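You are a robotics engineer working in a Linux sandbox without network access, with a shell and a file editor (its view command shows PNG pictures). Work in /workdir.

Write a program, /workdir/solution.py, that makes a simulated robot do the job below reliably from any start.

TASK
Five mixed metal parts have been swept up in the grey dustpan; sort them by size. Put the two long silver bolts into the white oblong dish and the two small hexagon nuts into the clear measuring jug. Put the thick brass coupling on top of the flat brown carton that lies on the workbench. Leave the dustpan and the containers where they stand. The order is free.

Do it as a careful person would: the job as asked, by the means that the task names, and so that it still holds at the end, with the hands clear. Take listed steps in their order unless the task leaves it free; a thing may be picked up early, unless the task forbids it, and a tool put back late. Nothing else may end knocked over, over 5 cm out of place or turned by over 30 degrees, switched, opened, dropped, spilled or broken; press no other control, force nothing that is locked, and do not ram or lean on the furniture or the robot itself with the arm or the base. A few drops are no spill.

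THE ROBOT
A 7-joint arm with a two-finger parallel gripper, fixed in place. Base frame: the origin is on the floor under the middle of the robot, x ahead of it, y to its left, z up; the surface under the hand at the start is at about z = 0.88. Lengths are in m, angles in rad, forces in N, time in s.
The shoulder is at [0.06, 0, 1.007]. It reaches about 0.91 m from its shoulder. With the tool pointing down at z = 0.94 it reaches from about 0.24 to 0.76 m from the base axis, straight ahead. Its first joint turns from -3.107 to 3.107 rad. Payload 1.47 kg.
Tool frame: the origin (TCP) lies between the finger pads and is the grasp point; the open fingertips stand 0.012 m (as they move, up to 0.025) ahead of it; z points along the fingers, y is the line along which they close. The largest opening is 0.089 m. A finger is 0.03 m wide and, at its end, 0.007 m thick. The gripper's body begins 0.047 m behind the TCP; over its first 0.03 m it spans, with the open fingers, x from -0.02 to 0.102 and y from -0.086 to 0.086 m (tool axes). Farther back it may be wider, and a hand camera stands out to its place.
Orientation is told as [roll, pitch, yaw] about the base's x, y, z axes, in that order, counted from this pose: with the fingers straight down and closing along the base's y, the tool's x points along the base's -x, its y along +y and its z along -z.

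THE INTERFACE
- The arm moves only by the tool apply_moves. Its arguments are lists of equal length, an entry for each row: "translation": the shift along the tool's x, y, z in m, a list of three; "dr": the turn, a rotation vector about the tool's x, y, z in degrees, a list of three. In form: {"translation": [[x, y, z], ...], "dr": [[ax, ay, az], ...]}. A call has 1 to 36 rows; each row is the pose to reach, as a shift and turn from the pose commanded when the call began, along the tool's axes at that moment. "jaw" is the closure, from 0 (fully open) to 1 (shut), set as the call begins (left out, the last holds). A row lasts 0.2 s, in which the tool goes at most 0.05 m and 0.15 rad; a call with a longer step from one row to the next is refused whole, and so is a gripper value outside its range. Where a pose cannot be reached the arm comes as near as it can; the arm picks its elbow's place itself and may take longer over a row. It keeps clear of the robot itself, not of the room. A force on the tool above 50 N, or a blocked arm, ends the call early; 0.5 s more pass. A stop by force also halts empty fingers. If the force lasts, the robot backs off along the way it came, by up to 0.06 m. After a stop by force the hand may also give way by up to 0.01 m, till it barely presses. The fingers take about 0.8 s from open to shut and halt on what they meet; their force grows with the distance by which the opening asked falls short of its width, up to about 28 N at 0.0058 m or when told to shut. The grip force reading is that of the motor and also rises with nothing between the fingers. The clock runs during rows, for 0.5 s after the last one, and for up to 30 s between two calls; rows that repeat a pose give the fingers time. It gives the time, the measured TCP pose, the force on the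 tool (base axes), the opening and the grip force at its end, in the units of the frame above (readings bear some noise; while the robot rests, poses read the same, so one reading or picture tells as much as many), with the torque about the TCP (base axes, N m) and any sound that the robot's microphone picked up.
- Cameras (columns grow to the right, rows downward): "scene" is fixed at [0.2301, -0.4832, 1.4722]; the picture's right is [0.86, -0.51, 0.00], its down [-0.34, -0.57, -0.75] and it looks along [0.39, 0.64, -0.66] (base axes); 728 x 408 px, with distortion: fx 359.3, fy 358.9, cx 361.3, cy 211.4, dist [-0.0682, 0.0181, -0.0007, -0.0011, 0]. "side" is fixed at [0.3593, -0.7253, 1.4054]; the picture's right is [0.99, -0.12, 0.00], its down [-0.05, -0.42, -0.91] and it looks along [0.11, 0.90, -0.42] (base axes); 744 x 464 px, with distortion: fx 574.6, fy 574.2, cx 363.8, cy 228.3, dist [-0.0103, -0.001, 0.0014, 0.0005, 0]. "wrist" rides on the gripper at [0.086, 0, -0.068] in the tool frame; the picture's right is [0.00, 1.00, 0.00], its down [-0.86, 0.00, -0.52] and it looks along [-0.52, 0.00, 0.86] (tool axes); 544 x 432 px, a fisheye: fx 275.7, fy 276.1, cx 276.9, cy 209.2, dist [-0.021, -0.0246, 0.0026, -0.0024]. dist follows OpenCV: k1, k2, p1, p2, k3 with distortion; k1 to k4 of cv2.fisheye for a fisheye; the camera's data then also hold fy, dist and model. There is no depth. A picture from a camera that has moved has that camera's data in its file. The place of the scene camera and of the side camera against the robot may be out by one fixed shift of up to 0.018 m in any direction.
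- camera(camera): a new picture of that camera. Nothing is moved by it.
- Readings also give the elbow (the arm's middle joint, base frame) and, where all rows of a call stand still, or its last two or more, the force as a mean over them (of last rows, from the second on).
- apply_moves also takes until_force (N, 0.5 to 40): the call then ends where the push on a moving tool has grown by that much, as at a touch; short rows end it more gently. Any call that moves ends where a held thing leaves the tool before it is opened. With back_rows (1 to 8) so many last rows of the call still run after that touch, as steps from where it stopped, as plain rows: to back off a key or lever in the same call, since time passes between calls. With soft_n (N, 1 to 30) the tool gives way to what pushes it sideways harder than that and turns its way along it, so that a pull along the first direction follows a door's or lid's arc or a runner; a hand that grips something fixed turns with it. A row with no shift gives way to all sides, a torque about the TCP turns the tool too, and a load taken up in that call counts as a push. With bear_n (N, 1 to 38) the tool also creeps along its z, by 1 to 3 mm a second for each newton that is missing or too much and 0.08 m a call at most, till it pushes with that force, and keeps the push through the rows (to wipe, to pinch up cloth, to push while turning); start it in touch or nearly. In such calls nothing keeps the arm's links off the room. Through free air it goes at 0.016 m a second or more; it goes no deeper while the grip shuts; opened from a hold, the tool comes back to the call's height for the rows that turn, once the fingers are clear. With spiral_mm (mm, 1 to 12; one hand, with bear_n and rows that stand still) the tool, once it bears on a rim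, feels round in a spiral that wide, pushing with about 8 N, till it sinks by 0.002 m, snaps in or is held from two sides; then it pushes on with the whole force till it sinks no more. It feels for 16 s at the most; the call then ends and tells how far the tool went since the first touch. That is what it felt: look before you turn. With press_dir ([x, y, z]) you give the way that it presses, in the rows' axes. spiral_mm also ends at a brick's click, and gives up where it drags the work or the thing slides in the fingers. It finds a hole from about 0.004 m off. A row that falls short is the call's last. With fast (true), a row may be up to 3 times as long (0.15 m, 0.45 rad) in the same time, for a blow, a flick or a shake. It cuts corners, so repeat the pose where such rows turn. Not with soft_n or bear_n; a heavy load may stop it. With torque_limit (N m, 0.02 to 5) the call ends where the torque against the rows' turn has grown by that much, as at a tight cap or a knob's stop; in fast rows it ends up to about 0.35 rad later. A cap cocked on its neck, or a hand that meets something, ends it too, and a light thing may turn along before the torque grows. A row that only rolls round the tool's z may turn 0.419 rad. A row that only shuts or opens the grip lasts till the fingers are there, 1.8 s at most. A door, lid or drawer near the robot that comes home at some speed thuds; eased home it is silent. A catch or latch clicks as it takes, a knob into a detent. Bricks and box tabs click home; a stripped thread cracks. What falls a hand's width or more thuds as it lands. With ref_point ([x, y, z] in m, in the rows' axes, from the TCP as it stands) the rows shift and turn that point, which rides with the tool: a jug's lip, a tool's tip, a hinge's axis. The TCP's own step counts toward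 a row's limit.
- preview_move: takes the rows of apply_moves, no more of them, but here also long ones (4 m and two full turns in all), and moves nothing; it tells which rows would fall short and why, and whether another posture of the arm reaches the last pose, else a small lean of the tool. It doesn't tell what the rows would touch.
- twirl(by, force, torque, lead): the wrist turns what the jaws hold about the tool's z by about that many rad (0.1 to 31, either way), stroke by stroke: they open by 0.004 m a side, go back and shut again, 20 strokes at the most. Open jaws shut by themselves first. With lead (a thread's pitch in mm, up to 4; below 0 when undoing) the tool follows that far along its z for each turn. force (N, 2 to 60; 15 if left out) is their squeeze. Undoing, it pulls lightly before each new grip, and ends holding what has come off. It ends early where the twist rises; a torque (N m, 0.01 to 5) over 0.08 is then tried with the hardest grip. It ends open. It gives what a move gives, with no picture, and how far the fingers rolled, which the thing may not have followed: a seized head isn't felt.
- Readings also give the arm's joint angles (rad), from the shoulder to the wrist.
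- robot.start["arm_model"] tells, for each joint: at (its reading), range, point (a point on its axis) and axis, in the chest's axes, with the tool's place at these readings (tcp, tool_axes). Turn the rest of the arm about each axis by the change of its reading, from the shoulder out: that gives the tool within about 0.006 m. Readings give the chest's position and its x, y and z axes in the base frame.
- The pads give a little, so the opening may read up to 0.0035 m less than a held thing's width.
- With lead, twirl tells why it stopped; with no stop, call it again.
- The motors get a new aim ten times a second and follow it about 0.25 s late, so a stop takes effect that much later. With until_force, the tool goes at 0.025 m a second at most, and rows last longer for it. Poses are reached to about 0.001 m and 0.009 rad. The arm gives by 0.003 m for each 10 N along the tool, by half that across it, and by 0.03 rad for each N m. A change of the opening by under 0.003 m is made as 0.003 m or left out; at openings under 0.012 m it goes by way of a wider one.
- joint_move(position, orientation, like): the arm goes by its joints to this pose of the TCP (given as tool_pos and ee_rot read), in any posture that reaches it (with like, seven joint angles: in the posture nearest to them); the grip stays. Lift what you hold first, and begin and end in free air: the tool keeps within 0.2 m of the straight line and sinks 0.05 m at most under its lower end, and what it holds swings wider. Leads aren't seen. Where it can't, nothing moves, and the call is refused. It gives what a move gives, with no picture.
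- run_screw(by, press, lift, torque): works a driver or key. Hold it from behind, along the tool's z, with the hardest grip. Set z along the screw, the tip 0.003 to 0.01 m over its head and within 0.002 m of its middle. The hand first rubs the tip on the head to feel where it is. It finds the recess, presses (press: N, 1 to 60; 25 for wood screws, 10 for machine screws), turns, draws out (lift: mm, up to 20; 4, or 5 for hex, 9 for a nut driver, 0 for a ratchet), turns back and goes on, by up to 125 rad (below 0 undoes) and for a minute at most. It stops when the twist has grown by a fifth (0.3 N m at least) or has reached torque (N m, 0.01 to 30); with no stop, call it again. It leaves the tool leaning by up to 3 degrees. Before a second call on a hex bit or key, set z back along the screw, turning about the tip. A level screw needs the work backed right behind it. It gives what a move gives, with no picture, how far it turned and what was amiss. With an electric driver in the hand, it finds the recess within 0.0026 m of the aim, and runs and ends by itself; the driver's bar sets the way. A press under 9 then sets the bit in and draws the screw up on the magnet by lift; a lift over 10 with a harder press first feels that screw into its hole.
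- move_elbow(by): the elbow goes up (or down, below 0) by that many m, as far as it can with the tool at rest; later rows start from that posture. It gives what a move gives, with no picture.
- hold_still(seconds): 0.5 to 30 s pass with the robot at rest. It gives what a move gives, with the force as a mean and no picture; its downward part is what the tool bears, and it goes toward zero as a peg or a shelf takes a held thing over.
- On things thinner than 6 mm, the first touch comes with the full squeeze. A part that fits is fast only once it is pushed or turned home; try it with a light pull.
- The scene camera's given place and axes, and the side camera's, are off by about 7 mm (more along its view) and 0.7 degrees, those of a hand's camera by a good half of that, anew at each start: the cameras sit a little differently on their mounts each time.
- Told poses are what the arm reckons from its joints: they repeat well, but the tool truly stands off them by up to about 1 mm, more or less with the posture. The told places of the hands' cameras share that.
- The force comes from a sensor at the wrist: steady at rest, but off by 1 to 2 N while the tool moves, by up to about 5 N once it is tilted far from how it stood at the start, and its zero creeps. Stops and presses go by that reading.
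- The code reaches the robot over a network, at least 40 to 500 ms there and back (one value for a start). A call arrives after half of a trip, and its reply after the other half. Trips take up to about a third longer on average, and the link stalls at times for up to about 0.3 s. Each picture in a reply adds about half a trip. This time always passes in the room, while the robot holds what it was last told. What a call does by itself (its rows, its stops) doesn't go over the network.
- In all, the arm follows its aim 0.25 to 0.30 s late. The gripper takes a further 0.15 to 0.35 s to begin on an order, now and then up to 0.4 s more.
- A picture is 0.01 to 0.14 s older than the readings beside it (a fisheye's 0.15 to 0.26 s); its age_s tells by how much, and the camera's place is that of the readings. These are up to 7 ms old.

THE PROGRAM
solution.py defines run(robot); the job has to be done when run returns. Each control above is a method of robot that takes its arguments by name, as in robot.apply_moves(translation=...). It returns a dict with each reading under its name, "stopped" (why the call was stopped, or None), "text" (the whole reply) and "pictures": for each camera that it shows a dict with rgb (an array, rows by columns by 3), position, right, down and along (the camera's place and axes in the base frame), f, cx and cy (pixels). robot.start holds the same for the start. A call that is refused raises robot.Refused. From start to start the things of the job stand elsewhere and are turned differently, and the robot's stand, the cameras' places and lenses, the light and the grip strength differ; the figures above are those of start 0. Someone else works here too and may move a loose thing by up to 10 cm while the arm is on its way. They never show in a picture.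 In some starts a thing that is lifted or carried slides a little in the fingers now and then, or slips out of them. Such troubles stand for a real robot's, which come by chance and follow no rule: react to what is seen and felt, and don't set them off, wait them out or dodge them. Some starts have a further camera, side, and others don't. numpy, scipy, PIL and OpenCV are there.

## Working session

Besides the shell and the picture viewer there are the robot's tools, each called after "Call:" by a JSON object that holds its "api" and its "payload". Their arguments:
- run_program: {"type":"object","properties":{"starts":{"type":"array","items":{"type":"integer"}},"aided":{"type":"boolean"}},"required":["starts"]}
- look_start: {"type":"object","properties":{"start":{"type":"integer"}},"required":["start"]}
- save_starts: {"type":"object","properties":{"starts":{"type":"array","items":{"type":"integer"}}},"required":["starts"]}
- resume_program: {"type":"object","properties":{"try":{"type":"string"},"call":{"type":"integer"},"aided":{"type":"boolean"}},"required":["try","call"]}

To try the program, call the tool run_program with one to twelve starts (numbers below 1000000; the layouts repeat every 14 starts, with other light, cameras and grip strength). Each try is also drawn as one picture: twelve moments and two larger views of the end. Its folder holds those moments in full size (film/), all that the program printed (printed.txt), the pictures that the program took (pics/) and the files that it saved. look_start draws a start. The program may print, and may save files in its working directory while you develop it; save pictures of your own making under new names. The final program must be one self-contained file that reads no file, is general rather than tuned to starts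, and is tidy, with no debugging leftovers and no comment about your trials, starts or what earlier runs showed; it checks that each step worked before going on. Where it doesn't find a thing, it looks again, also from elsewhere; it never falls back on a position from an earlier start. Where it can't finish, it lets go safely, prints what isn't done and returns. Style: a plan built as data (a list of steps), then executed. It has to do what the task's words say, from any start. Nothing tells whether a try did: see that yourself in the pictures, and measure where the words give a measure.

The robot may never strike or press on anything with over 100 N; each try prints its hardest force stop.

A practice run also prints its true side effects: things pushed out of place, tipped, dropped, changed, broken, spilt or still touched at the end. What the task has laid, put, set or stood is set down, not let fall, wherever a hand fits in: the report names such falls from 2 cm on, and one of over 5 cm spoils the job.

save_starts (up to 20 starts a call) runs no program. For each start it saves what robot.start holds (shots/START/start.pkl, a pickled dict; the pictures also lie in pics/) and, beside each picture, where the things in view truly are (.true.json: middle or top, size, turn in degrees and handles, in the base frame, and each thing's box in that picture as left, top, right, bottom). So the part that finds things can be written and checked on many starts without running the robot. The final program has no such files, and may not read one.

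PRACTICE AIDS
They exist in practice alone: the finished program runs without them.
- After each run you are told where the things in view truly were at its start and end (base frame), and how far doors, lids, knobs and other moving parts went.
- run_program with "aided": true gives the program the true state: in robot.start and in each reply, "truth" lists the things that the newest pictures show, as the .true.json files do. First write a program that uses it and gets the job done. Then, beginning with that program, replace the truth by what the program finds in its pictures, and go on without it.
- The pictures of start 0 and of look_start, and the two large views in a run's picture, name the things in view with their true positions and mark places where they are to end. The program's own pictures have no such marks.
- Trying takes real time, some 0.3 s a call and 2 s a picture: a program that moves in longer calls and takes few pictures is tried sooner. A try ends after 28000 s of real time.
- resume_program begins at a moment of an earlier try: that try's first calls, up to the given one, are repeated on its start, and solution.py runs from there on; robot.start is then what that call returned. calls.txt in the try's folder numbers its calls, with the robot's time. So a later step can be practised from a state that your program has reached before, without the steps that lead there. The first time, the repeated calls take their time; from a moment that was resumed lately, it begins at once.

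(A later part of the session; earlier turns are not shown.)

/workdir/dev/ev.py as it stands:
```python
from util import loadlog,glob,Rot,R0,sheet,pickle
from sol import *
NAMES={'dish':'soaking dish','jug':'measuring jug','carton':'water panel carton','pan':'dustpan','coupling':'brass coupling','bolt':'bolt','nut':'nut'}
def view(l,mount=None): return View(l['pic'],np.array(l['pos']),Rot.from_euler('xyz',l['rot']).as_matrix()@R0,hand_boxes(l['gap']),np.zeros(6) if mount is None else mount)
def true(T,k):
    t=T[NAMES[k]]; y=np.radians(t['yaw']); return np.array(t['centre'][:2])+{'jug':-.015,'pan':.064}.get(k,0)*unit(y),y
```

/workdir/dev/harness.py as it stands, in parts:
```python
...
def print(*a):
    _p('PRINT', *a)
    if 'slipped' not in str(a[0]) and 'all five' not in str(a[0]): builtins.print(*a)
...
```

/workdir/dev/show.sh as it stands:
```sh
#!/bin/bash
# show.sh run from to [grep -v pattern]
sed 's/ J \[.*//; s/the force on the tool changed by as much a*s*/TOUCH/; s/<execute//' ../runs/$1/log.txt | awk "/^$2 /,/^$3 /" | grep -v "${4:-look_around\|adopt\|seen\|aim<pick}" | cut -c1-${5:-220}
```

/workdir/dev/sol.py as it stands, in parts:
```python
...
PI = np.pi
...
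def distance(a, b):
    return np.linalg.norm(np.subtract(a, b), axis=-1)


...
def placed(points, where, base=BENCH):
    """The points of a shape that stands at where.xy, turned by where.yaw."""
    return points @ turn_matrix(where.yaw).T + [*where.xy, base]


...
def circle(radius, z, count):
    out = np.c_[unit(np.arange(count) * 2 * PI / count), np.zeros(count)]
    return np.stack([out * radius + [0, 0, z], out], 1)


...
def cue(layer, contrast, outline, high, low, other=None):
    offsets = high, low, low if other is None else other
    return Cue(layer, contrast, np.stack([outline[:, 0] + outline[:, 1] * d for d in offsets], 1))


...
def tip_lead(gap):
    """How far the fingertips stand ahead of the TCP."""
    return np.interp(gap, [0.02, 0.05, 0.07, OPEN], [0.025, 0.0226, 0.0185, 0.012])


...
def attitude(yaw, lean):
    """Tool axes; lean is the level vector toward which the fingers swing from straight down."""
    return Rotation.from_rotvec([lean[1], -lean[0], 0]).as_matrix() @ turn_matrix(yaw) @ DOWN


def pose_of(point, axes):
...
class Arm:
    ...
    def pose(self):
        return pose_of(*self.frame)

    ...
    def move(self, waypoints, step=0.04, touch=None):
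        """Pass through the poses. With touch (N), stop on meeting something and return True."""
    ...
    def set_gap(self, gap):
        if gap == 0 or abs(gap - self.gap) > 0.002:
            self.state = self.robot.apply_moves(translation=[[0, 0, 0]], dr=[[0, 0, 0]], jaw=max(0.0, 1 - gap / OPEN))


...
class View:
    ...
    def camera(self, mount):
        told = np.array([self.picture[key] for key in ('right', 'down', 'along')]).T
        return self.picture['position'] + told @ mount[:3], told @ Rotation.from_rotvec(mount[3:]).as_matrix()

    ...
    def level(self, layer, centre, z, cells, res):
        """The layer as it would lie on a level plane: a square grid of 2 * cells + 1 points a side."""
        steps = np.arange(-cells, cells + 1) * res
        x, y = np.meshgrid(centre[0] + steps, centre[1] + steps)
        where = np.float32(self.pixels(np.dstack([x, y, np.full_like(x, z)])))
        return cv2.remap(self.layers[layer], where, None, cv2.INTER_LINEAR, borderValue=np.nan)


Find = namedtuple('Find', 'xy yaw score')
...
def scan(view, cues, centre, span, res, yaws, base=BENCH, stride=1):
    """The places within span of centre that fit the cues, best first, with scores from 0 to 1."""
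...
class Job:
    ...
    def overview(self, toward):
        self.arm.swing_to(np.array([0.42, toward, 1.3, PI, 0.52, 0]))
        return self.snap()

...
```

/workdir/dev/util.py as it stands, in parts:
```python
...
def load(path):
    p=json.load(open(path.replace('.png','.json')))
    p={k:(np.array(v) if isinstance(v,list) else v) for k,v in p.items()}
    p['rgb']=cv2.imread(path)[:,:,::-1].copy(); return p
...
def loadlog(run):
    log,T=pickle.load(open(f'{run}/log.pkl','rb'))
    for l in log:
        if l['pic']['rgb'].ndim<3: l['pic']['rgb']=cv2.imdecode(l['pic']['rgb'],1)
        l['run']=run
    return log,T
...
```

```bash
cd /workdir/dev; cat > t14.py <<'E'
from ev import *
import sys
TIP=circle(0.002,0.057,12); HEAD=circle(0.007,0.006,12); MID=circle(0.004,0.03,12)
V={'a':[cue('light',.3,TIP,0,.006),cue('rough',.8,TIP,.002,.014),cue('rough',.8,HEAD,0,.009)],
 'b':[cue('light',.3,TIP,0,.006),cue('rough',.8,HEAD,0,.009),cue('rough',.8,MID,0,.012)],
 'c':[cue('light',.3,TIP,0,.006),cue('light',.3,TIP,0,.006),cue('rough',.8,HEAD,0,.009),cue('rough',.8,MID,0,.012)],
 'd':[cue('light',.3,TIP,0,.006),cue('rough',.8,TIP,.002,.014),cue('rough',.8,HEAD,0,.009),cue('rough',.8,MID,0,.012)]}
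R={(k,u):[] for k in V for u in (0,1)}
for run in sys.argv[1:]:
  run='../runs/'+run; log,_=loadlog(run); m=pickle.load(open(run+'/S.pkl','rb'))['mount']
  for n,l in enumerate(log[:110]):
    if n<3: continue
    v=view(l,m)
    for t in l['truth']:
      c=np.array(t['centre'])
      if t['name'] not in('bolt','nut') or distance(c[:2],l['pos'][:2])>.15 or c[2]>.92 or not np.isfinite(v.level('light',c,c[2]+.02,10,.002)).all(): continue
      u=int(c[2]>.905)
      for k,cues in V.items():
        f=scan(v,cues,c[:2],.008 if u else .04,.001,[0],.88 if u else .883)
        if f: R[k,u].append((f[0].score,1000*distance(f[0].xy,c[:2])))
for k,r in R.items():
    if r: print(k,len(r),np.percentile(r,[0,10,50,90,100],axis=0).T.round(2).tolist())
E
python t14.py 014_start14 014_start20; ./show.sh 014_start21 476 482 "adopt\|PIC\|travel" 330
```

```text
('a', 0) 336 [[0.32, 0.5, 0.65, 0.8, 0.87], [1.0, 4.0, 21.18, 43.32, 55.17]]
('a', 1) 40 [[0.81, 0.84, 0.89, 0.95, 0.97], [1.0, 1.0, 2.12, 4.38, 6.32]]
('b', 0) 336 [[0.33, 0.45, 0.63, 0.81, 0.87], [0.0, 4.0, 16.79, 43.85, 56.57]]
('b', 1) 40 [[0.63, 0.7, 0.81, 0.93, 0.97], [0.0, 1.0, 3.16, 5.88, 7.07]]
('c', 0) 335 [[0.3, 0.43, 0.63, 0.79, 0.87], [0.0, 4.68, 21.0, 43.85, 56.57]]
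('c', 1) 40 [[0.71, 0.76, 0.85, 0.94, 0.97], [0.0, 1.0, 3.0, 5.15, 7.07]]
('d', 0) 336 [[0.32, 0.47, 0.67, 0.83, 0.89], [1.0, 4.18, 18.64, 41.55, 55.17]]
('d', 1) 40 [[0.69, 0.74, 0.8, 0.93, 0.96], [0.0, 1.0, 2.53, 5.22, 7.07]]
  seen coupling@pan[0.565 0.153] y2.72 s0.89 e3
  seen coupling@pan[0.563 0.155] y2.72 s0.87 e3; bolt@None[0.595 0.192] y1.68 s0.71 e199; bolt@None[0.601 0.031] y1.52 s0.67 e99
  seen coupling@pan[0.565 0.153] y2.72 s0.65 e3; bolt@dish[0.639 0.107] y1.28 s0.93 e104
STOCK 5.3s coupling@pan[0.564 0.154] y2.72 s0.89 e2; nut@jug[ 0.468 -0.448] y0.00 s0.93 e2; nut@jug[ 0.47  -0.401] y0.00 s0.89 e2; bolt@dish[ 0.702 -0.034] y0.08 s0.93 e6; bolt@dish[0.704 0.027] y0.00 s0.93 e6
PRINT coupling: the hand finds no room around the coupling
```

```bash
cd /workdir/dev; cat sol.py > ../solution.py; cat >> ../solution.py <<'E'

def run(robot):
    job = Job(robot); arm = job.arm
    T = {}
    job.overview(0)
    for gap in (0.026, 0.046):
        out = []
        for d in (.005, .008, .011, .014, .018, .022, .026, .03, .034):
            T.update({t['name']: t for t in robot.camera(camera='wrist')['truth']})
            t = T['soaking dish']; y = np.radians(t['yaw']); w = Find(np.array(t['centre'][:2]), y, 1)
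            arm.set_gap(gap)
            p = placed(np.array([-.1, -.059 - d - arm.gap / 2, 0]), w); A = attitude(y + PI, (0, 0))
            arm.move([pose_of(p + [0, 0, .125], A)])
            hit = arm.move([pose_of(p + [0, 0, .029], A)], .002, touch=1.2)
            out.append((d, hit, round(float(.965 - arm.pose[Z] + tip_lead(gap)), 4)))
            arm.move([pose_of(p + [0, 0, .125], A)])
        print(gap, out, t['size'])
E
```

```text
(no output)
```

Call:
{"api": "run_program", "payload": {"starts": [2], "aided": true}}

```text
start 2: the program ran to its end; ended at 157 s after 80 calls; force stops 0; side effects: none; picture: runs/015_start2/film.png
truly, at the start (base frame, m): bolt middle [0.48, 0.154, 0.892], turned -90.0 degrees; soaking dish middle [0.622, -0.075, 0.922], turned 0.0 degrees; bolt middle [0.36, 0.154, 0.892], turned -90.0 degrees; nut middle [0.44, 0.104, 0.888], turned -90.0 degrees; measuring jug middle [0.329, -0.308, 0.952], turned -166.0 degrees; nut middle [0.41, 0.174, 0.888], turned -90.0 degrees; brass coupling middle [0.39, 0.104, 0.898], turned -90.0 degrees; water panel carton middle [0.551, 0.564, 0.905], turned 0.0 degrees; hose clip middle [0.32, -0.096, 0.886], turned -90.0 degrees
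truly, at the end (base frame, m): bolt middle [0.48, 0.154, 0.892], turned -90.0 degrees; soaking dish middle [0.622, -0.072, 0.922], turned 0.0 degrees; bolt middle [0.36, 0.154, 0.892], turned -90.0 degrees; nut middle [0.44, 0.104, 0.888], turned -90.0 degrees; measuring jug middle [0.329, -0.308, 0.952], turned -166.0 degrees; nut middle [0.41, 0.174, 0.888], turned -90.0 degrees; brass coupling middle [0.39, 0.104, 0.898], turned -90.0 degrees; water panel carton middle [0.551, 0.564, 0.905], turned 0.0 degrees; water valve lever middle [0.556, -0.425, 0.945], turned to 0.0 degrees (shut 0.0, open 90.0); hose clip middle [0.32, -0.096, 0.886], turned -90.0 degrees; humidity dial middle [0.665, -0.435, 1.228], turned to 0.0 degrees (shut 0.0, open 270.0); dustpan middle [0.42, 0.192, 0.912], turned -90.0 degrees
truly, parts that move: water valve lever turns from 0 (shut) to 90 (open) degrees: 0 at the start, 0 to 0 on the way, 0 at the end; power switch turns from 0 (shut) to 70 (open) degrees: 0 at the start, 0 to 0 on the way, 0 at the end; blower switch turns from 0 (shut) to 70 (open) degrees: 0 at the start, 0 to 0 on the way, 0 at the end; humidity dial turns from 0 (shut) to 270 (open) degrees: 0 at the start, 0 to 0 on the way, 0 at the end
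0.026 [(0.005, True, 0.0004), (0.008, True, 0.0015), (0.011, True, 0.0083), (0.014, True, 0.0083), (0.018, True, 0.0442), (0.022, True, 0.0488), (0.026, True, 0.0511), (0.03, True, 0.056), (0.034, True, 0.058)] [0.31, 0.12, 0.085]
0.046 [(0.005, True, 0.0007), (0.008, True, 0.0086), (0.011, True, 0.0086), (0.014, True, 0.0408), (0.018, True, 0.0442), (0.022, True, 0.049), (0.026, True, 0.0541), (0.03, True, 0.0576), (0.034, True, 0.0599)] [0.31, 0.12, 0.085]
```

```bash
cd /workdir && ls dev runs | head -80 && sed -n 1,330p dev/sol.py
```

```text
dev:
a.png
aided.py
b.png
crop.py
crop2.py
ed.py
ev.py
harness.py
m_scene0.png
m_scene1.png
m_side0.png
m_side1.png
m_wrist0.png
m_wrist1.png
mk.sh
mounts.pkl
moved.py
o1.txt
patch1.py
rep.py
rows.pkl
rows0.pkl
rows1.pkl
see.py
show.py
show.sh
sol.py
t1.py
t10.py
t11.py
t12.py
t13.py
t14.py
t2.py
t3.py
t4.py
t5.py
t6.py
t7.py
t8.py
t9.py
util.py
v1.py
v2.py
v3.py

runs:
002_start0
003_start0
003_start3
004_start0
005_start0
006_start1
006_start2
006_start3
006_start4
006_start5
006_start6
007_start10
007_start11
007_start12
007_start13
007_start14
007_start7
007_start8
007_start9
008_start21
008_start23
008_start25
008_start30
008_start31
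009_start0
010_start1
010_start2
010_start3
010_start4
011_start10
011_start11
011_start12
"""Sort the metal parts in the dustpan: bolts into the dish, nuts into the jug, coupling onto the carton.

Everything is found with the wrist camera, by matching outlines on level planes. Lengths are
in m and angles in rad; heights within a shape count from what it stands on.
"""
from collections import Counter, namedtuple
from itertools import product

import cv2
import numpy as np
from scipy.optimize import least_squares
from scipy.spatial.transform import Rotation

Step = namedtuple('Step', 'part goal')

PLAN = [
    Step('coupling', 'carton'),
    Step('bolt', 'dish'),
    Step('bolt', 'dish'),
    Step('nut', 'jug'),
    Step('nut', 'jug'),
]
ROUNDS = 2                  # a step that fails is taken up again after the others
ATTEMPTS = 6                # picks per step and round

PI = np.pi
BENCH = 0.88
SHOULDER = np.array([0.06, 0.0, 1.007])
DOWN = np.diag([-1.0, 1.0, -1.0])
OPEN = 0.0888               # widest opening of the fingers
LOOK_HEIGHT = 1.11          # the fingertips clear every container here
CARRY_HEIGHT = 0.975
SURVEY_BEARINGS = np.radians([-35, 15, 65])
SPARE_BEARINGS = np.radians([90, 40, -10, -60])


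class Mishap(Exception):
    """Something went otherwise than planned, so that the attempt has to begin anew."""


class Slip(Mishap):
    """The part has left the fingers."""


class Missing(Exception):
    """A thing is not to be found from anywhere."""


# ---------------------------------------------------------------- geometry

def unit(angle):
    return np.stack([np.cos(angle), np.sin(angle)], -1)


def distance(a, b):
    return np.linalg.norm(np.subtract(a, b), axis=-1)


def turn_matrix(yaw):
    cos, sin = unit(yaw)
    return np.array([[cos, -sin, 0], [sin, cos, 0], [0, 0, 1]])


def placed(points, where, base=BENCH):
    """The points of a shape that stands at where.xy, turned by where.yaw."""
    return points @ turn_matrix(where.yaw).T + [*where.xy, base]


def outside(xy, where, half):
    """How far xy lies outside the rectangle with these half sizes."""
    local = (xy - where.xy) @ turn_matrix(where.yaw)[:2, :2]
    return np.linalg.norm(np.maximum(abs(local) - half, 0), axis=-1)


def lattice(low, high, counts):
    """Points that fill a box evenly."""
    return np.array(list(product(*map(np.linspace, low, high, counts))))


# An outline is an array of (point, outward normal) pairs.

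def edge(start, end, spacing):
    points = np.linspace(start, end, max(2, round(distance(start, end) / spacing) + 1))
    x, y, _ = points[-1] - points[0]
    return np.stack([points, np.tile([y, -x, 0] / np.hypot(x, y), (len(points), 1))], 1)


def circle(radius, z, count):
    out = np.c_[unit(np.arange(count) * 2 * PI / count), np.zeros(count)]
    return np.stack([out * radius + [0, 0, z], out], 1)


def mirrored(*outlines, signs=(1, -1, 1)):
    outline = np.concatenate(outlines)
    return np.concatenate([outline, outline * signs])


def rectangle(a, b, z, corner, spacing):
    return mirrored(edge([corner - a, -b, z], [a - corner, -b, z], spacing),
                    edge([a, corner - b, z], [a, b - corner, z], spacing), signs=(-1, -1, 1))


# ---------------------------------------------------------------- what the things look like

# Each probe of a cue is three points: the first stands out in that layer against the other two.
Cue = namedtuple('Cue', 'layer contrast probes')


def cue(layer, contrast, outline, high, low, other=None):
    offsets = high, low, low if other is None else other
    return Cue(layer, contrast, np.stack([outline[:, 0] + outline[:, 1] * d for d in offsets], 1))


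def pan_rim(spacing):
    return mirrored(edge([-0.106, 0.11, 0.055], [-0.106, 0.01, 0.055], spacing),
                    edge([-0.1, 0.117, 0.055], [-0.055, 0.117, 0.055], spacing),
                    edge([-0.045, 0.117, 0.052], [0.09, 0.1205, 0.008], spacing))


def jug_rim(count):
    rim = circle(0.0587, 0.145, count)
    spout = np.maximum(1 - np.arccos(-rim[:, 1, :1]) / 0.75, 0) ** 1.5
    rim[:, 0] += 0.013 * spout * rim[:, 1]
    return rim


def walls(rim, taper):
    """Points on the walls under a rim; taper is the foot's size as a share of the rim's."""
    return np.concatenate([rim[:, 0] * [taper + (1 - taper) * up, taper + (1 - taper) * up, up] for up in (0.1, 0.55, 1)])


# period: turn after which it looks the same; edges: its upper edges; body: all that the hand must
# avoid; floor: height of what lies in or on it; half, rounding: its footprint; room: where parts go.
Container = namedtuple('Container', 'cues period edges body floor half rounding room')

PAN_COMB = edge([-0.092, -0.11, 0.053], [-0.092, 0.11, 0.053], 0.008)[:, 0]
PAN_HANDLE = mirrored(edge([-0.234, 0.007, 0.06], [-0.11, 0.007, 0.058], 0.008))[:, 0]
PAN_PROFILE = [-0.107, -0.106, 0.058, 0.06, 0.116], [0, 0.0035, 0.0035, 0.008, 0]     # from back to front; the lip is a ramp
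JUG_HANDLE = mirrored(edge([0.06, 0.011, 0.135], [0.1, 0.011, 0.125], 0.008),
                      edge([0.101, 0.011, 0.12], [0.095, 0.011, 0.04], 0.01))[:, 0]
DISH_RIM = rectangle(0.152, 0.058, 0.085, 0.004, 0.008)
CARTON_RIM = rectangle(0.173, 0.132, 0.05, 0, 0.01)

CONTAINERS = {
    'pan': Container(
        [cue('light', 0.15, pan_rim(0.03), 0, -0.006, 0.006),
         cue('light', 0.4, edge([0.062, -0.11, 0.004], [0.062, 0.11, 0.004], 0.025), -0.005, 0.005),
         cue('light', 0.3, edge([-0.2, 0, 0.055], [-0.12, 0, 0.055], 0.02), 0, -0.018, 0.018)],
        2 * PI, np.r_[pan_rim(0.008)[:, 0], PAN_COMB, PAN_HANDLE], np.r_[walls(pan_rim(0.008), 1), PAN_HANDLE],
        0.0035, (0.106, 0.12), 0.0, (0.03, 0.06)),
    'dish': Container(
        [cue('light', 0.08, rectangle(0.152, 0.058, 0.085, 0.015, 0.022), 0, -0.006, 0.006),
         cue('light', 0.4, rectangle(0.152, 0.058, 0.085, 0.02, 0.03), -0.008, 0.03)],
        PI, DISH_RIM[:, 0], walls(DISH_RIM, 0.93), 0.004, (0.135, 0.04), 0.015, (0.09, 0.012)),
    'jug': Container(
        [cue('light', 0.15, np.r_[jug_rim(36), edge([0.068, 0, 0.135], [0.086, 0, 0.132], 0.003) * [[1], [4]]], 0, -0.005, 0.005),
         cue('light', 0.12, circle(0.048, 0.006, 18), -0.006, 0.006)],
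        2 * PI, np.r_[jug_rim(48)[:, 0], JUG_HANDLE], np.r_[walls(jug_rim(48), 0.84), JUG_HANDLE],
        0.005, (0, 0), 0.05, (0, 0)),
    'carton': Container(
        [cue('warm', 0.2, rectangle(0.166, 0.125, 0.05, 0.02, 0.03), -0.006, 0.006)],
        PI, CARTON_RIM[:, 0], walls(CARTON_RIM, 1), 0.05, (0.17, 0.13), 0.0, (0.06, 0.035)),
}

# A way in which a kind of thing can lie. sure: least score of a match; half, height: its size;
# level: height at which the pads must reach it; grips: (turn of the hand, width gripped, cost);
# holders: the containers in which it looks like this, None standing for the bare bench;
# rank: of two matches that overlap, the lower holds; tilt: how far it must lean to come to lie flat.
Posture = namedtuple('Posture', 'kind cues period sure half height level grips holders rank tilt', defaults=[0.0])

SHANK = edge([-0.024, 0, 0.009], [0.024, 0, 0.009], 0.006)
BOLT_ENDS = mirrored(edge([0.028, -0.002, 0.009], [0.028, 0.002, 0.009], 0.004), signs=(-1, -1, 1))
COUPLING_SIDES = mirrored(mirrored(edge([0.013, -0.0145, 0.014], [0.021, -0.0145, 0.014], 0.004)), signs=(-1, 1, 1))
COUPLING_ENDS = mirrored(edge([0.026, -0.007, 0.014], [0.026, 0.007, 0.014], 0.007), signs=(-1, -1, 1))
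MOUTH = circle(0.0105, 0.053, 16)
RING = circle(0.0064, 0.008, 12)
FACET = circle(0.002, 0.016, 12)
ANY_GRIP = [(turn, 0.018, 0.0) for turn in np.arange(0, PI, PI / 12)]

COUPLING = Posture(
    'coupling', [cue('warm', 0.4, COUPLING_SIDES, -0.004, 0.004), cue('warm', 0.4, COUPLING_ENDS, -0.005, 0.008)],
    PI, 0.62, (0.027, 0.016), 0.027, 0.012, [(0, 0.031, 0), (PI / 2, 0.054, 0.8)], (None, 'pan', 'dish'), 1)
COUPLING_ON_BROWN = COUPLING._replace(
    cues=[c._replace(layer='yellow', contrast=0.25) for c in COUPLING.cues], sure=0.5, holders=('carton',))
COUPLING_ON_END = Posture(
    'coupling', [cue('yellow', 0.2, MOUTH, 0.001, 0.009), cue('light', 0.4, MOUTH, -0.001, -0.007),
                 cue('yellow', 0.2, circle(0.0105, 0.006, 16), -0.001, 0.009)],
    0, 0.62, (0.014, 0.014), 0.054, 0.04, [(turn, 0.032, 0.0) for turn, *_ in ANY_GRIP], (None, 'pan', 'carton', 'dish'), 0, 0.8)
FLAT_NUT = Posture(
    'nut', [cue('light', 0.5, RING, 0, -0.0064), cue('light', 0.3, RING, 0, 0.004), cue('rough', 0.8, RING, -0.002, 0.01)],
    0, 0.72, (0.008, 0.008), 0.008, 0.006, ANY_GRIP, (None, *CONTAINERS), 2)
BOLT = Posture(
    'bolt', [cue('light', 0.3, SHANK, 0, -0.006, 0.006), cue('rough', 0.8, SHANK, 0, -0.015, 0.015),
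             cue('rough', 0.8, BOLT_ENDS, -0.003, 0.008), cue('light', 0.2, BOLT_ENDS, -0.005, 0.003)],
    PI, 0.66, (0.029, 0.007), 0.016, 0.007,
    [(0, 0.012, 0), (0.25, 0.018, 0.5), (-0.25, 0.018, 0.5), (PI / 2, 0.062, 1.0)], (None, 'pan', 'carton'), 3)
BOLT_ON_WHITE = BOLT._replace(
    cues=[cue('rough', 0.6, SHANK, 0, -0.015, 0.015), cue('rough', 0.6, BOLT_ENDS, -0.003, 0.008)], sure=0.85, holders=('dish',))
HOSE_CLIP = Posture(
    'hose clip', [cue('rough', 0.8, circle(0.02, 0.008, 20), 0, -0.013, 0.012)],
    0, 0.8, (0.023, 0.023), 0.012, 0, [], (None,), 4)
NUT_ON_EDGE = FLAT_NUT._replace(
    cues=[cue('light', 0.3, FACET, 0, 0.006), cue('rough', 0.8, FACET, 0.002, 0.016)],
    sure=0.8, height=0.017, level=0.008, holders=(None, 'pan', 'carton', 'jug'), rank=5)
POSTURES = [COUPLING_ON_END, COUPLING, COUPLING_ON_BROWN, FLAT_NUT, BOLT, BOLT_ON_WHITE, HOSE_CLIP, NUT_ON_EDGE]
HELD_GAPS = {'coupling': (0.022, 0.06), 'bolt': (0.006, 0.062), 'nut': (0.005, 0.021)}


# ---------------------------------------------------------------- the hand and its poses

def tip_lead(gap):
    """How far the fingertips stand ahead of the TCP."""
    return np.interp(gap, [0.02, 0.05, 0.07, OPEN], [0.025, 0.0226, 0.0185, 0.012])


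def finger_boxes(gap):
    """Low and high corners, in tool axes, of the fingers and their links, tips first."""
    h, tip = gap / 2, tip_lead(gap)
    side = np.array([[[-0.015, h, tip - 0.013], [0.015, h + 0.007, tip]],
                     [[-0.015, h, tip - 0.045], [0.015, h + 0.014, tip - 0.013]],
                     [[-0.017, 0.6 * h, -0.037], [0.017, h + 0.032, tip - 0.043]],
                     [[-0.020, 0.4 * h, -0.075], [0.020, 0.8 * h + 0.05, -0.037]]])
    return np.stack([side, np.sort(side * [1, -1, 1], axis=1)], 1).reshape(-1, 2, 3)


PALM = np.array([[[-0.028, -0.052, -0.12], [0.028, 0.052, -0.045]]])
CAMERA_AND_WRIST = np.array([[[0.066, -0.017, -0.12], [0.105, 0.017, -0.048]],
                             [[0.028, -0.017, -0.12], [0.066, 0.017, -0.075]],
                             [[-0.06, -0.052, -0.25], [0.045, 0.052, -0.08]]])


def hand_boxes(gap):
    return np.concatenate([CAMERA_AND_WRIST, PALM, finger_boxes(gap)])


def corners(boxes):
    return np.concatenate([lattice(low, high, (2, 2, 2)) for low, high in boxes])


# A pose is [radius, bearing, z, spin, outward lean, sideways lean] of the TCP about the shoulder.
# Spin is the yaw less the bearing. The last joint cannot pass spin 0, so blending two poses
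# entry by entry gives a path that the arm can follow.
RADIUS, BEARING, Z, SPIN = range(4)


def bearing(xy):
    return np.arctan2(xy[1] - SHOULDER[1], xy[0] - SHOULDER[0])


def attitude(yaw, lean):
    """Tool axes; lean is the level vector toward which the fingers swing from straight down."""
    return Rotation.from_rotvec([lean[1], -lean[0], 0]).as_matrix() @ turn_matrix(yaw) @ DOWN


def pose_of(point, axes):
    toward = bearing(point)
    local = turn_matrix(-toward) @ axes
    lean = local[:2, 2] / np.sinc(np.arccos(min(1.0, -local[2, 2])) / PI)
    twist = DOWN @ attitude(0, lean).T @ local @ DOWN
    spin = np.arctan2(twist[1, 0], twist[0, 0]) % (2 * PI)
    return np.array([distance(point[:2], SHOULDER[:2]), toward, point[2], spin, *lean])


def frame(pose):
    point = np.r_[SHOULDER[:2] + pose[RADIUS] * unit(pose[BEARING]), pose[Z]]
    return point, turn_matrix(pose[BEARING]) @ attitude(pose[SPIN], pose[4:])


def shifted(pose, tool=(0, 0, 0), up=0.0):
    point, axes = frame(pose)
    return pose_of(point + axes @ tool + [0, 0, up], axes)


def reachable(pose):
    point, axes = frame(pose)
    wrist = point - 0.247 * axes[:, 2] - SHOULDER
    along = wrist @ axes[:, 2]
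    across = np.linalg.norm(wrist - along * axes[:, 2]) - 0.076
    return np.hypot(across, along) < 0.625 and np.hypot(*wrist[:2]) > 0.18 and 0.6 < pose[SPIN] < 2 * PI - 0.6


def clearance(pose, boxes, cloud):
    """Least distance from the boxes, which ride on the tool, to the points; below 0 where they overlap."""
    point, axes = frame(pose)
    local = (cloud[distance(cloud[:, :2], point[:2]) < 0.22] - point) @ axes
    gaps = np.maximum(boxes[:, :1] - local, local - boxes[:, 1:])
    return (np.linalg.norm(np.maximum(gaps, 0), axis=-1) + np.minimum(gaps.max(-1), 0)).min(initial=1.0)


def blend(start, end, step):
    """Poses after start up to end, at most a step and a row's turn apart."""
    change = abs(end - start)
    length = np.linalg.norm(change[:3] * [1, max(start[RADIUS], end[RADIUS]), 1])
    turn = abs((end - start)[[BEARING, SPIN]].sum()) + np.hypot(*change[4:]) + 0.7 * change[BEARING]
    return list(np.linspace(start, end, int(max(length / step, turn / 0.13)) + 2)[1:])


class Arm:
    """The moves, and the latest readings."""

    def __init__(self, robot):
        self.robot = robot
        self.state = robot.start
        self.load = None            # points of the held part in tool axes

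    @property
    def frame(self):
        return np.array(self.state['tool_pos']), Rotation.from_euler('xyz', self.state['ee_rot']).as_matrix() @ DOWN

    @property
    def pose(self):
        return pose_of(*self.frame)

    @property
    def gap(self):
        return self.state['finger_gap']

    def boxes(self, gap):
        load = [] if self.load is None else [[[self.load.min(0), self.load.max(0)]]]
        return np.concatenate([hand_boxes(gap), *load])

    def swing_to(self, pose):
        """Go to a pose by the joints, into a plain elbow-up posture."""
        point, axes = frame(pose)
        try:
            self.state = self.robot.joint_move(
                position=point.tolist(), orientation=Rotation.from_matrix(axes @ DOWN).as_euler('xyz').tolist(),
                like=[pose[BEARING], -0.4, 0, 1.7, 0, 1.4, PI - pose[SPIN]])
        except self.robot.Refused:
            self.move([pose])
```

```bash
cd /workdir && sed -n 330,680p dev/sol.py
```

```text
            self.move([pose])

    def move(self, waypoints, step=0.04, touch=None):
        """Pass through the poses. With touch (N), stop on meeting something and return True."""
        starts = [self.pose, *waypoints]
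        rows = [row for start, end in zip(starts, waypoints) for row in blend(start, end, step)]
        guard = {} if touch is None else {'until_force': touch}
        for first in range(0, len(rows), 36):
            point, axes = self.frame
            goals = [frame(row) for row in rows[first:first + 36]]
            try:
                self.state = self.robot.apply_moves(
                    translation=[((p - point) @ axes).tolist() for p, _ in goals],
                    dr=[Rotation.from_matrix(axes.T @ a).as_rotvec(degrees=True).tolist() for _, a in goals], **guard)
            except self.robot.Refused as refusal:
                raise Mishap(f'a move was refused: {refusal}') from None
            stopped = self.state['stopped'] or ''
            if self.load is not None and ('left the tool' in stopped or self.gap < 0.004):
                self.load = None
                raise Slip('the part slipped from the fingers')
            if touch and 'force' in stopped:
                return True
            if distance(self.frame[0], goals[-1][0]) > 0.01:
                raise Mishap(f'the arm fell short of its aim. {stopped}')
        return False

    def raise_elbow(self):
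        """The elbow wanders to one side as the hand turns; bring it back up, away from the bench."""
        if abs((self.state['elbow'][:2] - SHOULDER[:2]) @ unit(self.pose[BEARING] + PI / 2)) > 0.1:
            self.state = self.robot.move_elbow(by=0.2)

    def set_gap(self, gap):
        if gap == 0 or abs(gap - self.gap) > 0.002:
            self.state = self.robot.apply_moves(translation=[[0, 0, 0]], dr=[[0, 0, 0]], jaw=max(0.0, 1 - gap / OPEN))


# ---------------------------------------------------------------- pictures

class View:
    """A picture of the wrist camera with the hand blanked out.

    mount is the shift and turn of the camera against its told place, shared by all views.
    """

    def __init__(self, picture, point, axes, boxes, mount):
        self.picture, self.mount = picture, mount
        rgb = cv2.GaussianBlur(np.float32(picture['rgb']), (0, 0), 0.6)
        rows, cols = np.indices(rgb.shape[:2])
        blank = np.uint8(np.hypot(cols - picture['cx'], rows - picture['cy']) > 1.03 * picture['f'])
        for low, high in boxes[len(CAMERA_AND_WRIST):]:
            outline = self.pixels(point + lattice(low, high + [0, 0, 0.003], (5, 5, 5)) @ axes.T)
            cv2.fillConvexPoly(blank, cv2.convexHull(np.int32(outline)), 1)
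        rgb[cv2.dilate(blank, np.ones((9, 9))) > 0] = np.nan
        light = np.log(rgb.min(2) + 8)
        red, green, blue = np.moveaxis(np.log(rgb + 15), -1, 0)
        self.layers = {'light': light,
                       'rough': np.log(cv2.GaussianBlur(np.hypot(*np.gradient(light)), (5, 5), 1.2) + 0.02),
                       'warm': red - blue, 'yellow': 2 * green - red - blue}

    @property
    def origin(self):
        return self.camera(self.mount)[0]

    def camera(self, mount):
        told = np.array([self.picture[key] for key in ('right', 'down', 'along')]).T
        return self.picture['position'] + told @ mount[:3], told @ Rotation.from_rotvec(mount[3:]).as_matrix()

    def pixels(self, points, mount=None):
        origin, axes = self.camera(self.mount if mount is None else mount)
        x, y, z = np.moveaxis((points - origin) @ axes, -1, 0)
        off, lens = np.hypot(x, y) + 1e-9, self.picture
        angle = np.minimum(np.arctan2(off, z), 1.3)
        scale = angle * np.polyval([*lens['dist'][3::-1], 1], angle ** 2) / off
        return np.stack([lens['f'] * x * scale + lens['cx'], lens['fy'] * y * scale + lens['cy']], -1)

    def level(self, layer, centre, z, cells, res):
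        """The layer as it would lie on a level plane: a square grid of 2 * cells + 1 points a side."""
        steps = np.arange(-cells, cells + 1) * res
        x, y = np.meshgrid(centre[0] + steps, centre[1] + steps)
        where = np.float32(self.pixels(np.dstack([x, y, np.full_like(x, z)])))
        return cv2.remap(self.layers[layer], where, None, cv2.INTER_LINEAR, borderValue=np.nan)


Find = namedtuple('Find', 'xy yaw score')
UNSEEN = 0.25               # what a probe counts for where the picture is blank


def turns(period, step):
    return np.arange(0, period or step, step)


def scan(view, cues, centre, span, res, yaws, base=BENCH, stride=1):
    """The places within span of centre that fit the cues, best first, with scores from 0 to 1."""
    margin = int(max(np.linalg.norm(c.probes[..., :2], axis=-1).max() for c in cues) / res) + 2
    half = int(span / res / stride) * stride
    levels = {}

    def sample(layer, point, widen):
        key = layer, round(point[2], 3), widen
        if key not in levels:
            level = view.level(layer, centre, base + point[2], half + margin, res)
            levels[key] = np.maximum(level, cv2.dilate(level, np.ones((3, 3)))) if widen else level
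        i, j = (round(value / res) + margin for value in point[:2])
        return levels[key][j:j + 2 * half + 1:stride, i:i + 2 * half + 1:stride]

    def fit(c, yaw):
        total = 0
        for high, low, other in (c.probes @ turn_matrix(yaw).T).tolist():
            lead = sample(c.layer, high, stride > 1) - np.maximum(sample(c.layer, low, False), sample(c.layer, other, False))
            total += cv2.patchNaNs(np.tanh(np.maximum(lead, 0) / c.contrast), UNSEEN)
        return total / len(c.probes)

    scores = np.array([np.prod([fit(c, yaw) for c in cues], axis=0) for yaw in yaws]) ** (1 / len(cues))
    best = scores.max(0)
    window = np.ones([2 * int(0.007 / res / stride) + 1] * 2)
    peaks = np.argwhere((best == cv2.dilate(best, window)) & (best > UNSEEN + 0.05))
    finds = [Find(centre + (np.array([i, j]) * stride - half) * res, yaws[scores[:, j, i].argmax()], best[j, i]) for j, i in peaks]
    return sorted(finds, key=lambda find: -find.score)


def refine(view, shape, guess):
    """The best fit of a container close to a guess."""
    finds = scan(view, shape.cues, guess.xy, 0.015, 0.0015, guess.yaw + np.arange(-5, 6) * 0.012)
    return finds[0] if finds else guess._replace(score=0.0)


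def match(view, shape, centre, span):
    """The best fit of a container within span of centre."""
    guesses = scan(view, shape.cues, centre, span, 0.003, turns(shape.period, 0.06), stride=2)
    return max((refine(view, shape, guess) for guess in guesses[:2]), key=lambda find: find.score, default=Find(centre, 0.0, 0.0))


# holder: the container that the part lies in or on; None on the bench
Part = namedtuple('Part', 'posture xy yaw score holder')


def floor_of(holder):
    return BENCH + (CONTAINERS[holder].floor if holder else 0.0)


def body_of(part):
    a, b, height = *part.posture.half, part.posture.height
    counts = round(a / 0.004) + 1, round(b / 0.004) + 1, round(height / 0.012) + 1
    return placed(lattice([-a, -b, 0.002], [a, b, height], counts), part, floor_of(part.holder))


def mark_of(part):
    """The point of a part that its cues are centred on."""
    return np.r_[part.xy, floor_of(part.holder) + part.posture.cues[0].probes[0, 0, 2]]


def fulfils(part, step):
    return (part.posture.kind, part.holder) == step and not part.posture.tilt


def distinct(parts):
    """Without the matches that lie on a more telling or a better one."""
    kept = []
    for part in sorted(parts, key=lambda part: (part.posture.rank, -part.score)):
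        margin = 0.01 if part.posture is NUT_ON_EDGE else 0.001
        spine = part.xy + np.outer([-0.6, 0, 0.6], unit(part.yaw)) * np.ptp(part.posture.half)
        if all(outside(spine, other, other.posture.half).min() > margin for other in kept):
            kept.append(part)
    return kept


def hidden(part, origin, cloud):
    """Whether the line of sight to the part grazes the cloud."""
    sight = origin - mark_of(part)
    return np.linalg.norm(np.cross(cloud - mark_of(part), sight), axis=1).min() < 0.007 * np.linalg.norm(sight)


def twin(part, others, tolerance):
    """The sighting among the others that shows the same part, or None."""
    alike = [other for other in others if other.posture is part.posture and distance(other.xy, part.xy) < tolerance
             and abs(np.sin(other.yaw - part.yaw)) < 0.3]
    return min(alike, key=lambda other: distance(other.xy, part.xy), default=None)


class Scene:
    """What is known of the bench, and how pictures add to it."""

    def __init__(self):
        self.mount = np.zeros(6)
        self.where = {}             # container name -> Find
        self.parts = []
        self.first_views = []       # taken before anything was moved

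    def obstacles(self, parts):
        bodies = [placed(CONTAINERS[name].body, where) for name, where in self.where.items()]
        return np.concatenate([np.empty((0, 3)), *bodies, *map(body_of, parts)])

    def ground(self, points, holder):
        """The height of the highest spot of the holder's floor under the points."""
        if holder not in (None, 'pan'):
            return floor_of(holder)
        pan = self.where['pan']
        x, y = ((points[:, :2] - pan.xy) @ turn_matrix(pan.yaw)[:2, :2]).T
        return BENCH + (np.interp(x, *PAN_PROFILE) * (abs(y) < CONTAINERS['pan'].half[1])).max()

    def near(self, xy, margin):
        """The containers that reach to within the margin of xy."""
        return [name for name, where in self.where.items()
                if outside(xy, where, CONTAINERS[name].half) <= CONTAINERS[name].rounding + margin]

    def locate(self, name, views, sure):
        """Find a container anywhere in the views."""
        return self.adopt(name, [match(view, CONTAINERS[name], view.origin[:2], 0.5) for view in views], sure)

    def track(self, name, views, sure):
        """Find a container again about where it was."""
        return self.adopt(name, [match(view, CONTAINERS[name], self.where[name].xy, 0.13) for view in views], sure)

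    def adopt(self, name, finds, sure):
        best = max(finds, key=lambda find: find.score)
        if best.score >= sure:
            self.where[name] = best
        return best.score >= sure

    def sightings(self, view, centre, span):
        """The parts that one view shows within span of centre."""
        screens = np.concatenate([placed(CONTAINERS[name].edges, where) for name, where in self.where.items()])
        holders = {None, *self.near(centre, span)}
        bases = [BENCH + 0.003] + [floor_of('carton')] * ('carton' in holders)
        parts = []
        for posture, base in product([p for p in POSTURES if holders & set(p.holders)], bases):
            for find in scan(view, posture.cues, centre, span + posture.half[0], 0.001, turns(posture.period, 0.08), base):
                if find.score < posture.sure:
                    break
                part = Part(posture, *find, next(iter(self.near(find.xy, 0)), None))
                if part.holder in posture.holders and abs(floor_of(part.holder) - base) < 0.01 and not hidden(part, view.origin, screens):
                    parts.append(part)
            screens = np.concatenate([screens, *(body_of(part) for part in parts if posture is part.posture is COUPLING_ON_END)])
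        return [part for part in distinct(parts) if distance(part.xy, centre) < span]

    def calibrate(self, views):
        """Correct the camera's mount so that views from several sides agree on the parts in the pan."""
        seen = [[part for part in self.sightings(view, self.where['pan'].xy, 0.14)
                 if part.holder == 'pan' and part.posture is not NUT_ON_EDGE] for view in views]
        marks, shots = [], []
        for part in seen[len(seen) // 2]:
            twins = [(view, other) for view, others in zip(views, seen) if (other := twin(part, others, 0.024))]
            if len(twins) > 1:
                blur = 0.8 if part.posture is FLAT_NUT else 2.0
                shots += [(len(marks), view, view.pixels(mark_of(other)), blur) for view, other in twins]
                marks.append(mark_of(part))

        def misfit(x):
            points = np.array(marks) + np.c_[x[6:].reshape(-1, 2), np.zeros(len(marks))]
            errors = [(view.pixels(points[i], x[:6]) - pixel) / blur for i, view, pixel, blur in shots]
            return np.concatenate([x[:3] / 0.004, x[3:6] / 0.007, *errors])

        if len(marks) > 1:
            self.mount[:] = least_squares(misfit, np.zeros(6 + 2 * len(marks)), loss='soft_l1', x_scale=0.01).x[:6]

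    def was_there(self, part):
        """Whether the nearest of the first views already showed something like the part in its place."""
        mark, posture = mark_of(part), part.posture
        views = [view for view in self.first_views if np.isfinite(view.level('light', mark, mark[2], 4, 0.006)).all()]
        if not views:
            return False
        view = min(views, key=lambda v: distance(v.origin, mark))
        finds = scan(view, posture.cues, part.xy, 0.008, 0.001, [part.yaw], floor_of(part.holder))
        return bool(finds) and finds[0].score > 0.8 * part.score

    def take_stock(self, views, centre, span):
        """Renew the parts around centre: those that two views show in the same place."""
        for name in self.near(centre, 0.1):
            self.track(name, views, 0.6)
        seen = [self.sightings(view, centre, span) for view in views]
        agreed = []
        for part in sum(seen, []):
            twins = [other for others in seen if (other := twin(part, others, 0.009))]
            fixture = part.holder in (None, 'carton') and part.posture is not HOSE_CLIP and self.was_there(part)
            if len(twins) > 1 and not fixture:
                agreed.append(part._replace(xy=np.mean([other.xy for other in twins], 0)))
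        kept = [part for part in self.parts if distance(part.xy, centre) > span - 0.02 and not twin(part, agreed, 0.02)]
        self.parts = distinct(kept + agreed)


# ---------------------------------------------------------------- choosing poses

Grasp = namedtuple('Grasp', 'pose gap width')
RELEASE = 0.014             # how much the fingers open to let go


def look_pose(xy, spin):
    """The hand points at xy from above, leaning no more than its reach asks."""
    radius = max(0.25, distance(xy, SHOULDER[:2]))
    for lean in np.arange(0.15 if radius > 0.5 else 0, 0.85, 0.05):
        pose = np.array([radius - (LOOK_HEIGHT - BENCH) * np.tan(lean), bearing(xy), LOOK_HEIGHT, spin, lean, 0])
        if reachable(pose):
            break
    return pose


def drawn_back(pose, height):
    """The pose moved back along the fingers until the TCP is at that height."""
    return shifted(pose, (0, 0, (height - pose[Z]) / frame(pose)[1][2, 2]))


def standing_on(floor, point, axes, outline):
    """The pose on the tool's axis through point at which the outline just touches the floor."""
    lowest = point[2] + (outline @ axes[2]).min()
    return pose_of(point + axes[:, 2] * (floor - lowest) / axes[2, 2], axes)


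def plan_grasp(part, scene, others, failed):
    """The plainest grasp that keeps the hand off all else and differs from the poses that failed."""
    posture, cloud = part.posture, scene.obstacles(others)
    floor = scene.ground(part.xy[None], part.holder)
    options = []
    for (turn, width, cost), flip, shift, slacks, pitch in product(
            posture.grips, (0, PI), (0, -0.005, 0.005, -0.01, 0.01), product((0.01, 0.004), repeat=2), (0, -0.25, 0.25, -0.5, 0.5)):
        yaw = part.yaw + turn + flip
        extent = max(0.0, abs(unit(turn)) @ posture.half - 0.011)
        pad_rise = abs(np.sin(pitch)) * max(0.003, 0.015 - np.sign(pitch) * shift - extent)
        if 0.0015 + pad_rise <= posture.level:
            cost += 40 * abs(shift) + 100 * (0.02 - sum(slacks)) + 2.5 * abs(pitch) + 0.1 * np.cos(yaw - bearing(part.xy)) + 0.1
            options.append((cost, yaw, width, shift, slacks, pitch))
    best, least = None, np.inf
    for cost, yaw, width, shift, slacks, pitch in sorted(options):
        if cost >= least:
            break
        gap, axes = width + sum(slacks), attitude(yaw, pitch * unit(yaw))
        point = np.r_[part.xy, floor + posture.level] - axes @ [shift, (slacks[0] - slacks[1]) / 2, 0]
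        tips = lattice([-0.015, -gap / 2 - 0.007, 0], [0.015, gap / 2 + 0.007, 0], (5, 5, 1))
        rise = max(scene.ground(point + tips @ axes.T, part.holder) - floor, posture.level - 0.02)
        pose = standing_on(floor + rise + 0.0015, point, axes, corners(finger_boxes(width)[:1]))
        if not (reachable(pose) and reachable(shifted(pose, (0, 0, -0.1)))):
            continue
        cost += 300 * max(0, rise + 0.006 - posture.level)
        between = [[[-0.015, -gap / 2, -0.045], [0.015, gap / 2, tip_lead(width)]]]
        room = clearance(pose, np.concatenate([hand_boxes(gap), between]), cloud)
        cost += 400 * max(0, 0.006 - room)
        cost += sum(1.5 for other in failed if distance(frame(other)[0], frame(pose)[0]) < 0.015 and abs(np.sin(other[SPIN] - pose[SPIN])) < 0.2)
        if room > -0.004 and cost < least:
            best, least = Grasp(pose, gap, width), cost
    if best is None:
        raise Mishap(f'the hand finds no room around the {posture.kind}')
    return best


def hover_height(name):
    return max(1.04, BENCH + CONTAINERS[name].edges[:, 2].max() + 0.07)


def plan_release(name, where, arm, cloud, tilt):
    """Where the held part is let go, and how far it then hangs over the container's floor."""
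    room, boxes = np.array(CONTAINERS[name].room), arm.boxes(arm.gap + RELEASE)
    outline = np.concatenate([arm.load, corners(finger_boxes(arm.gap)[:2])])
```

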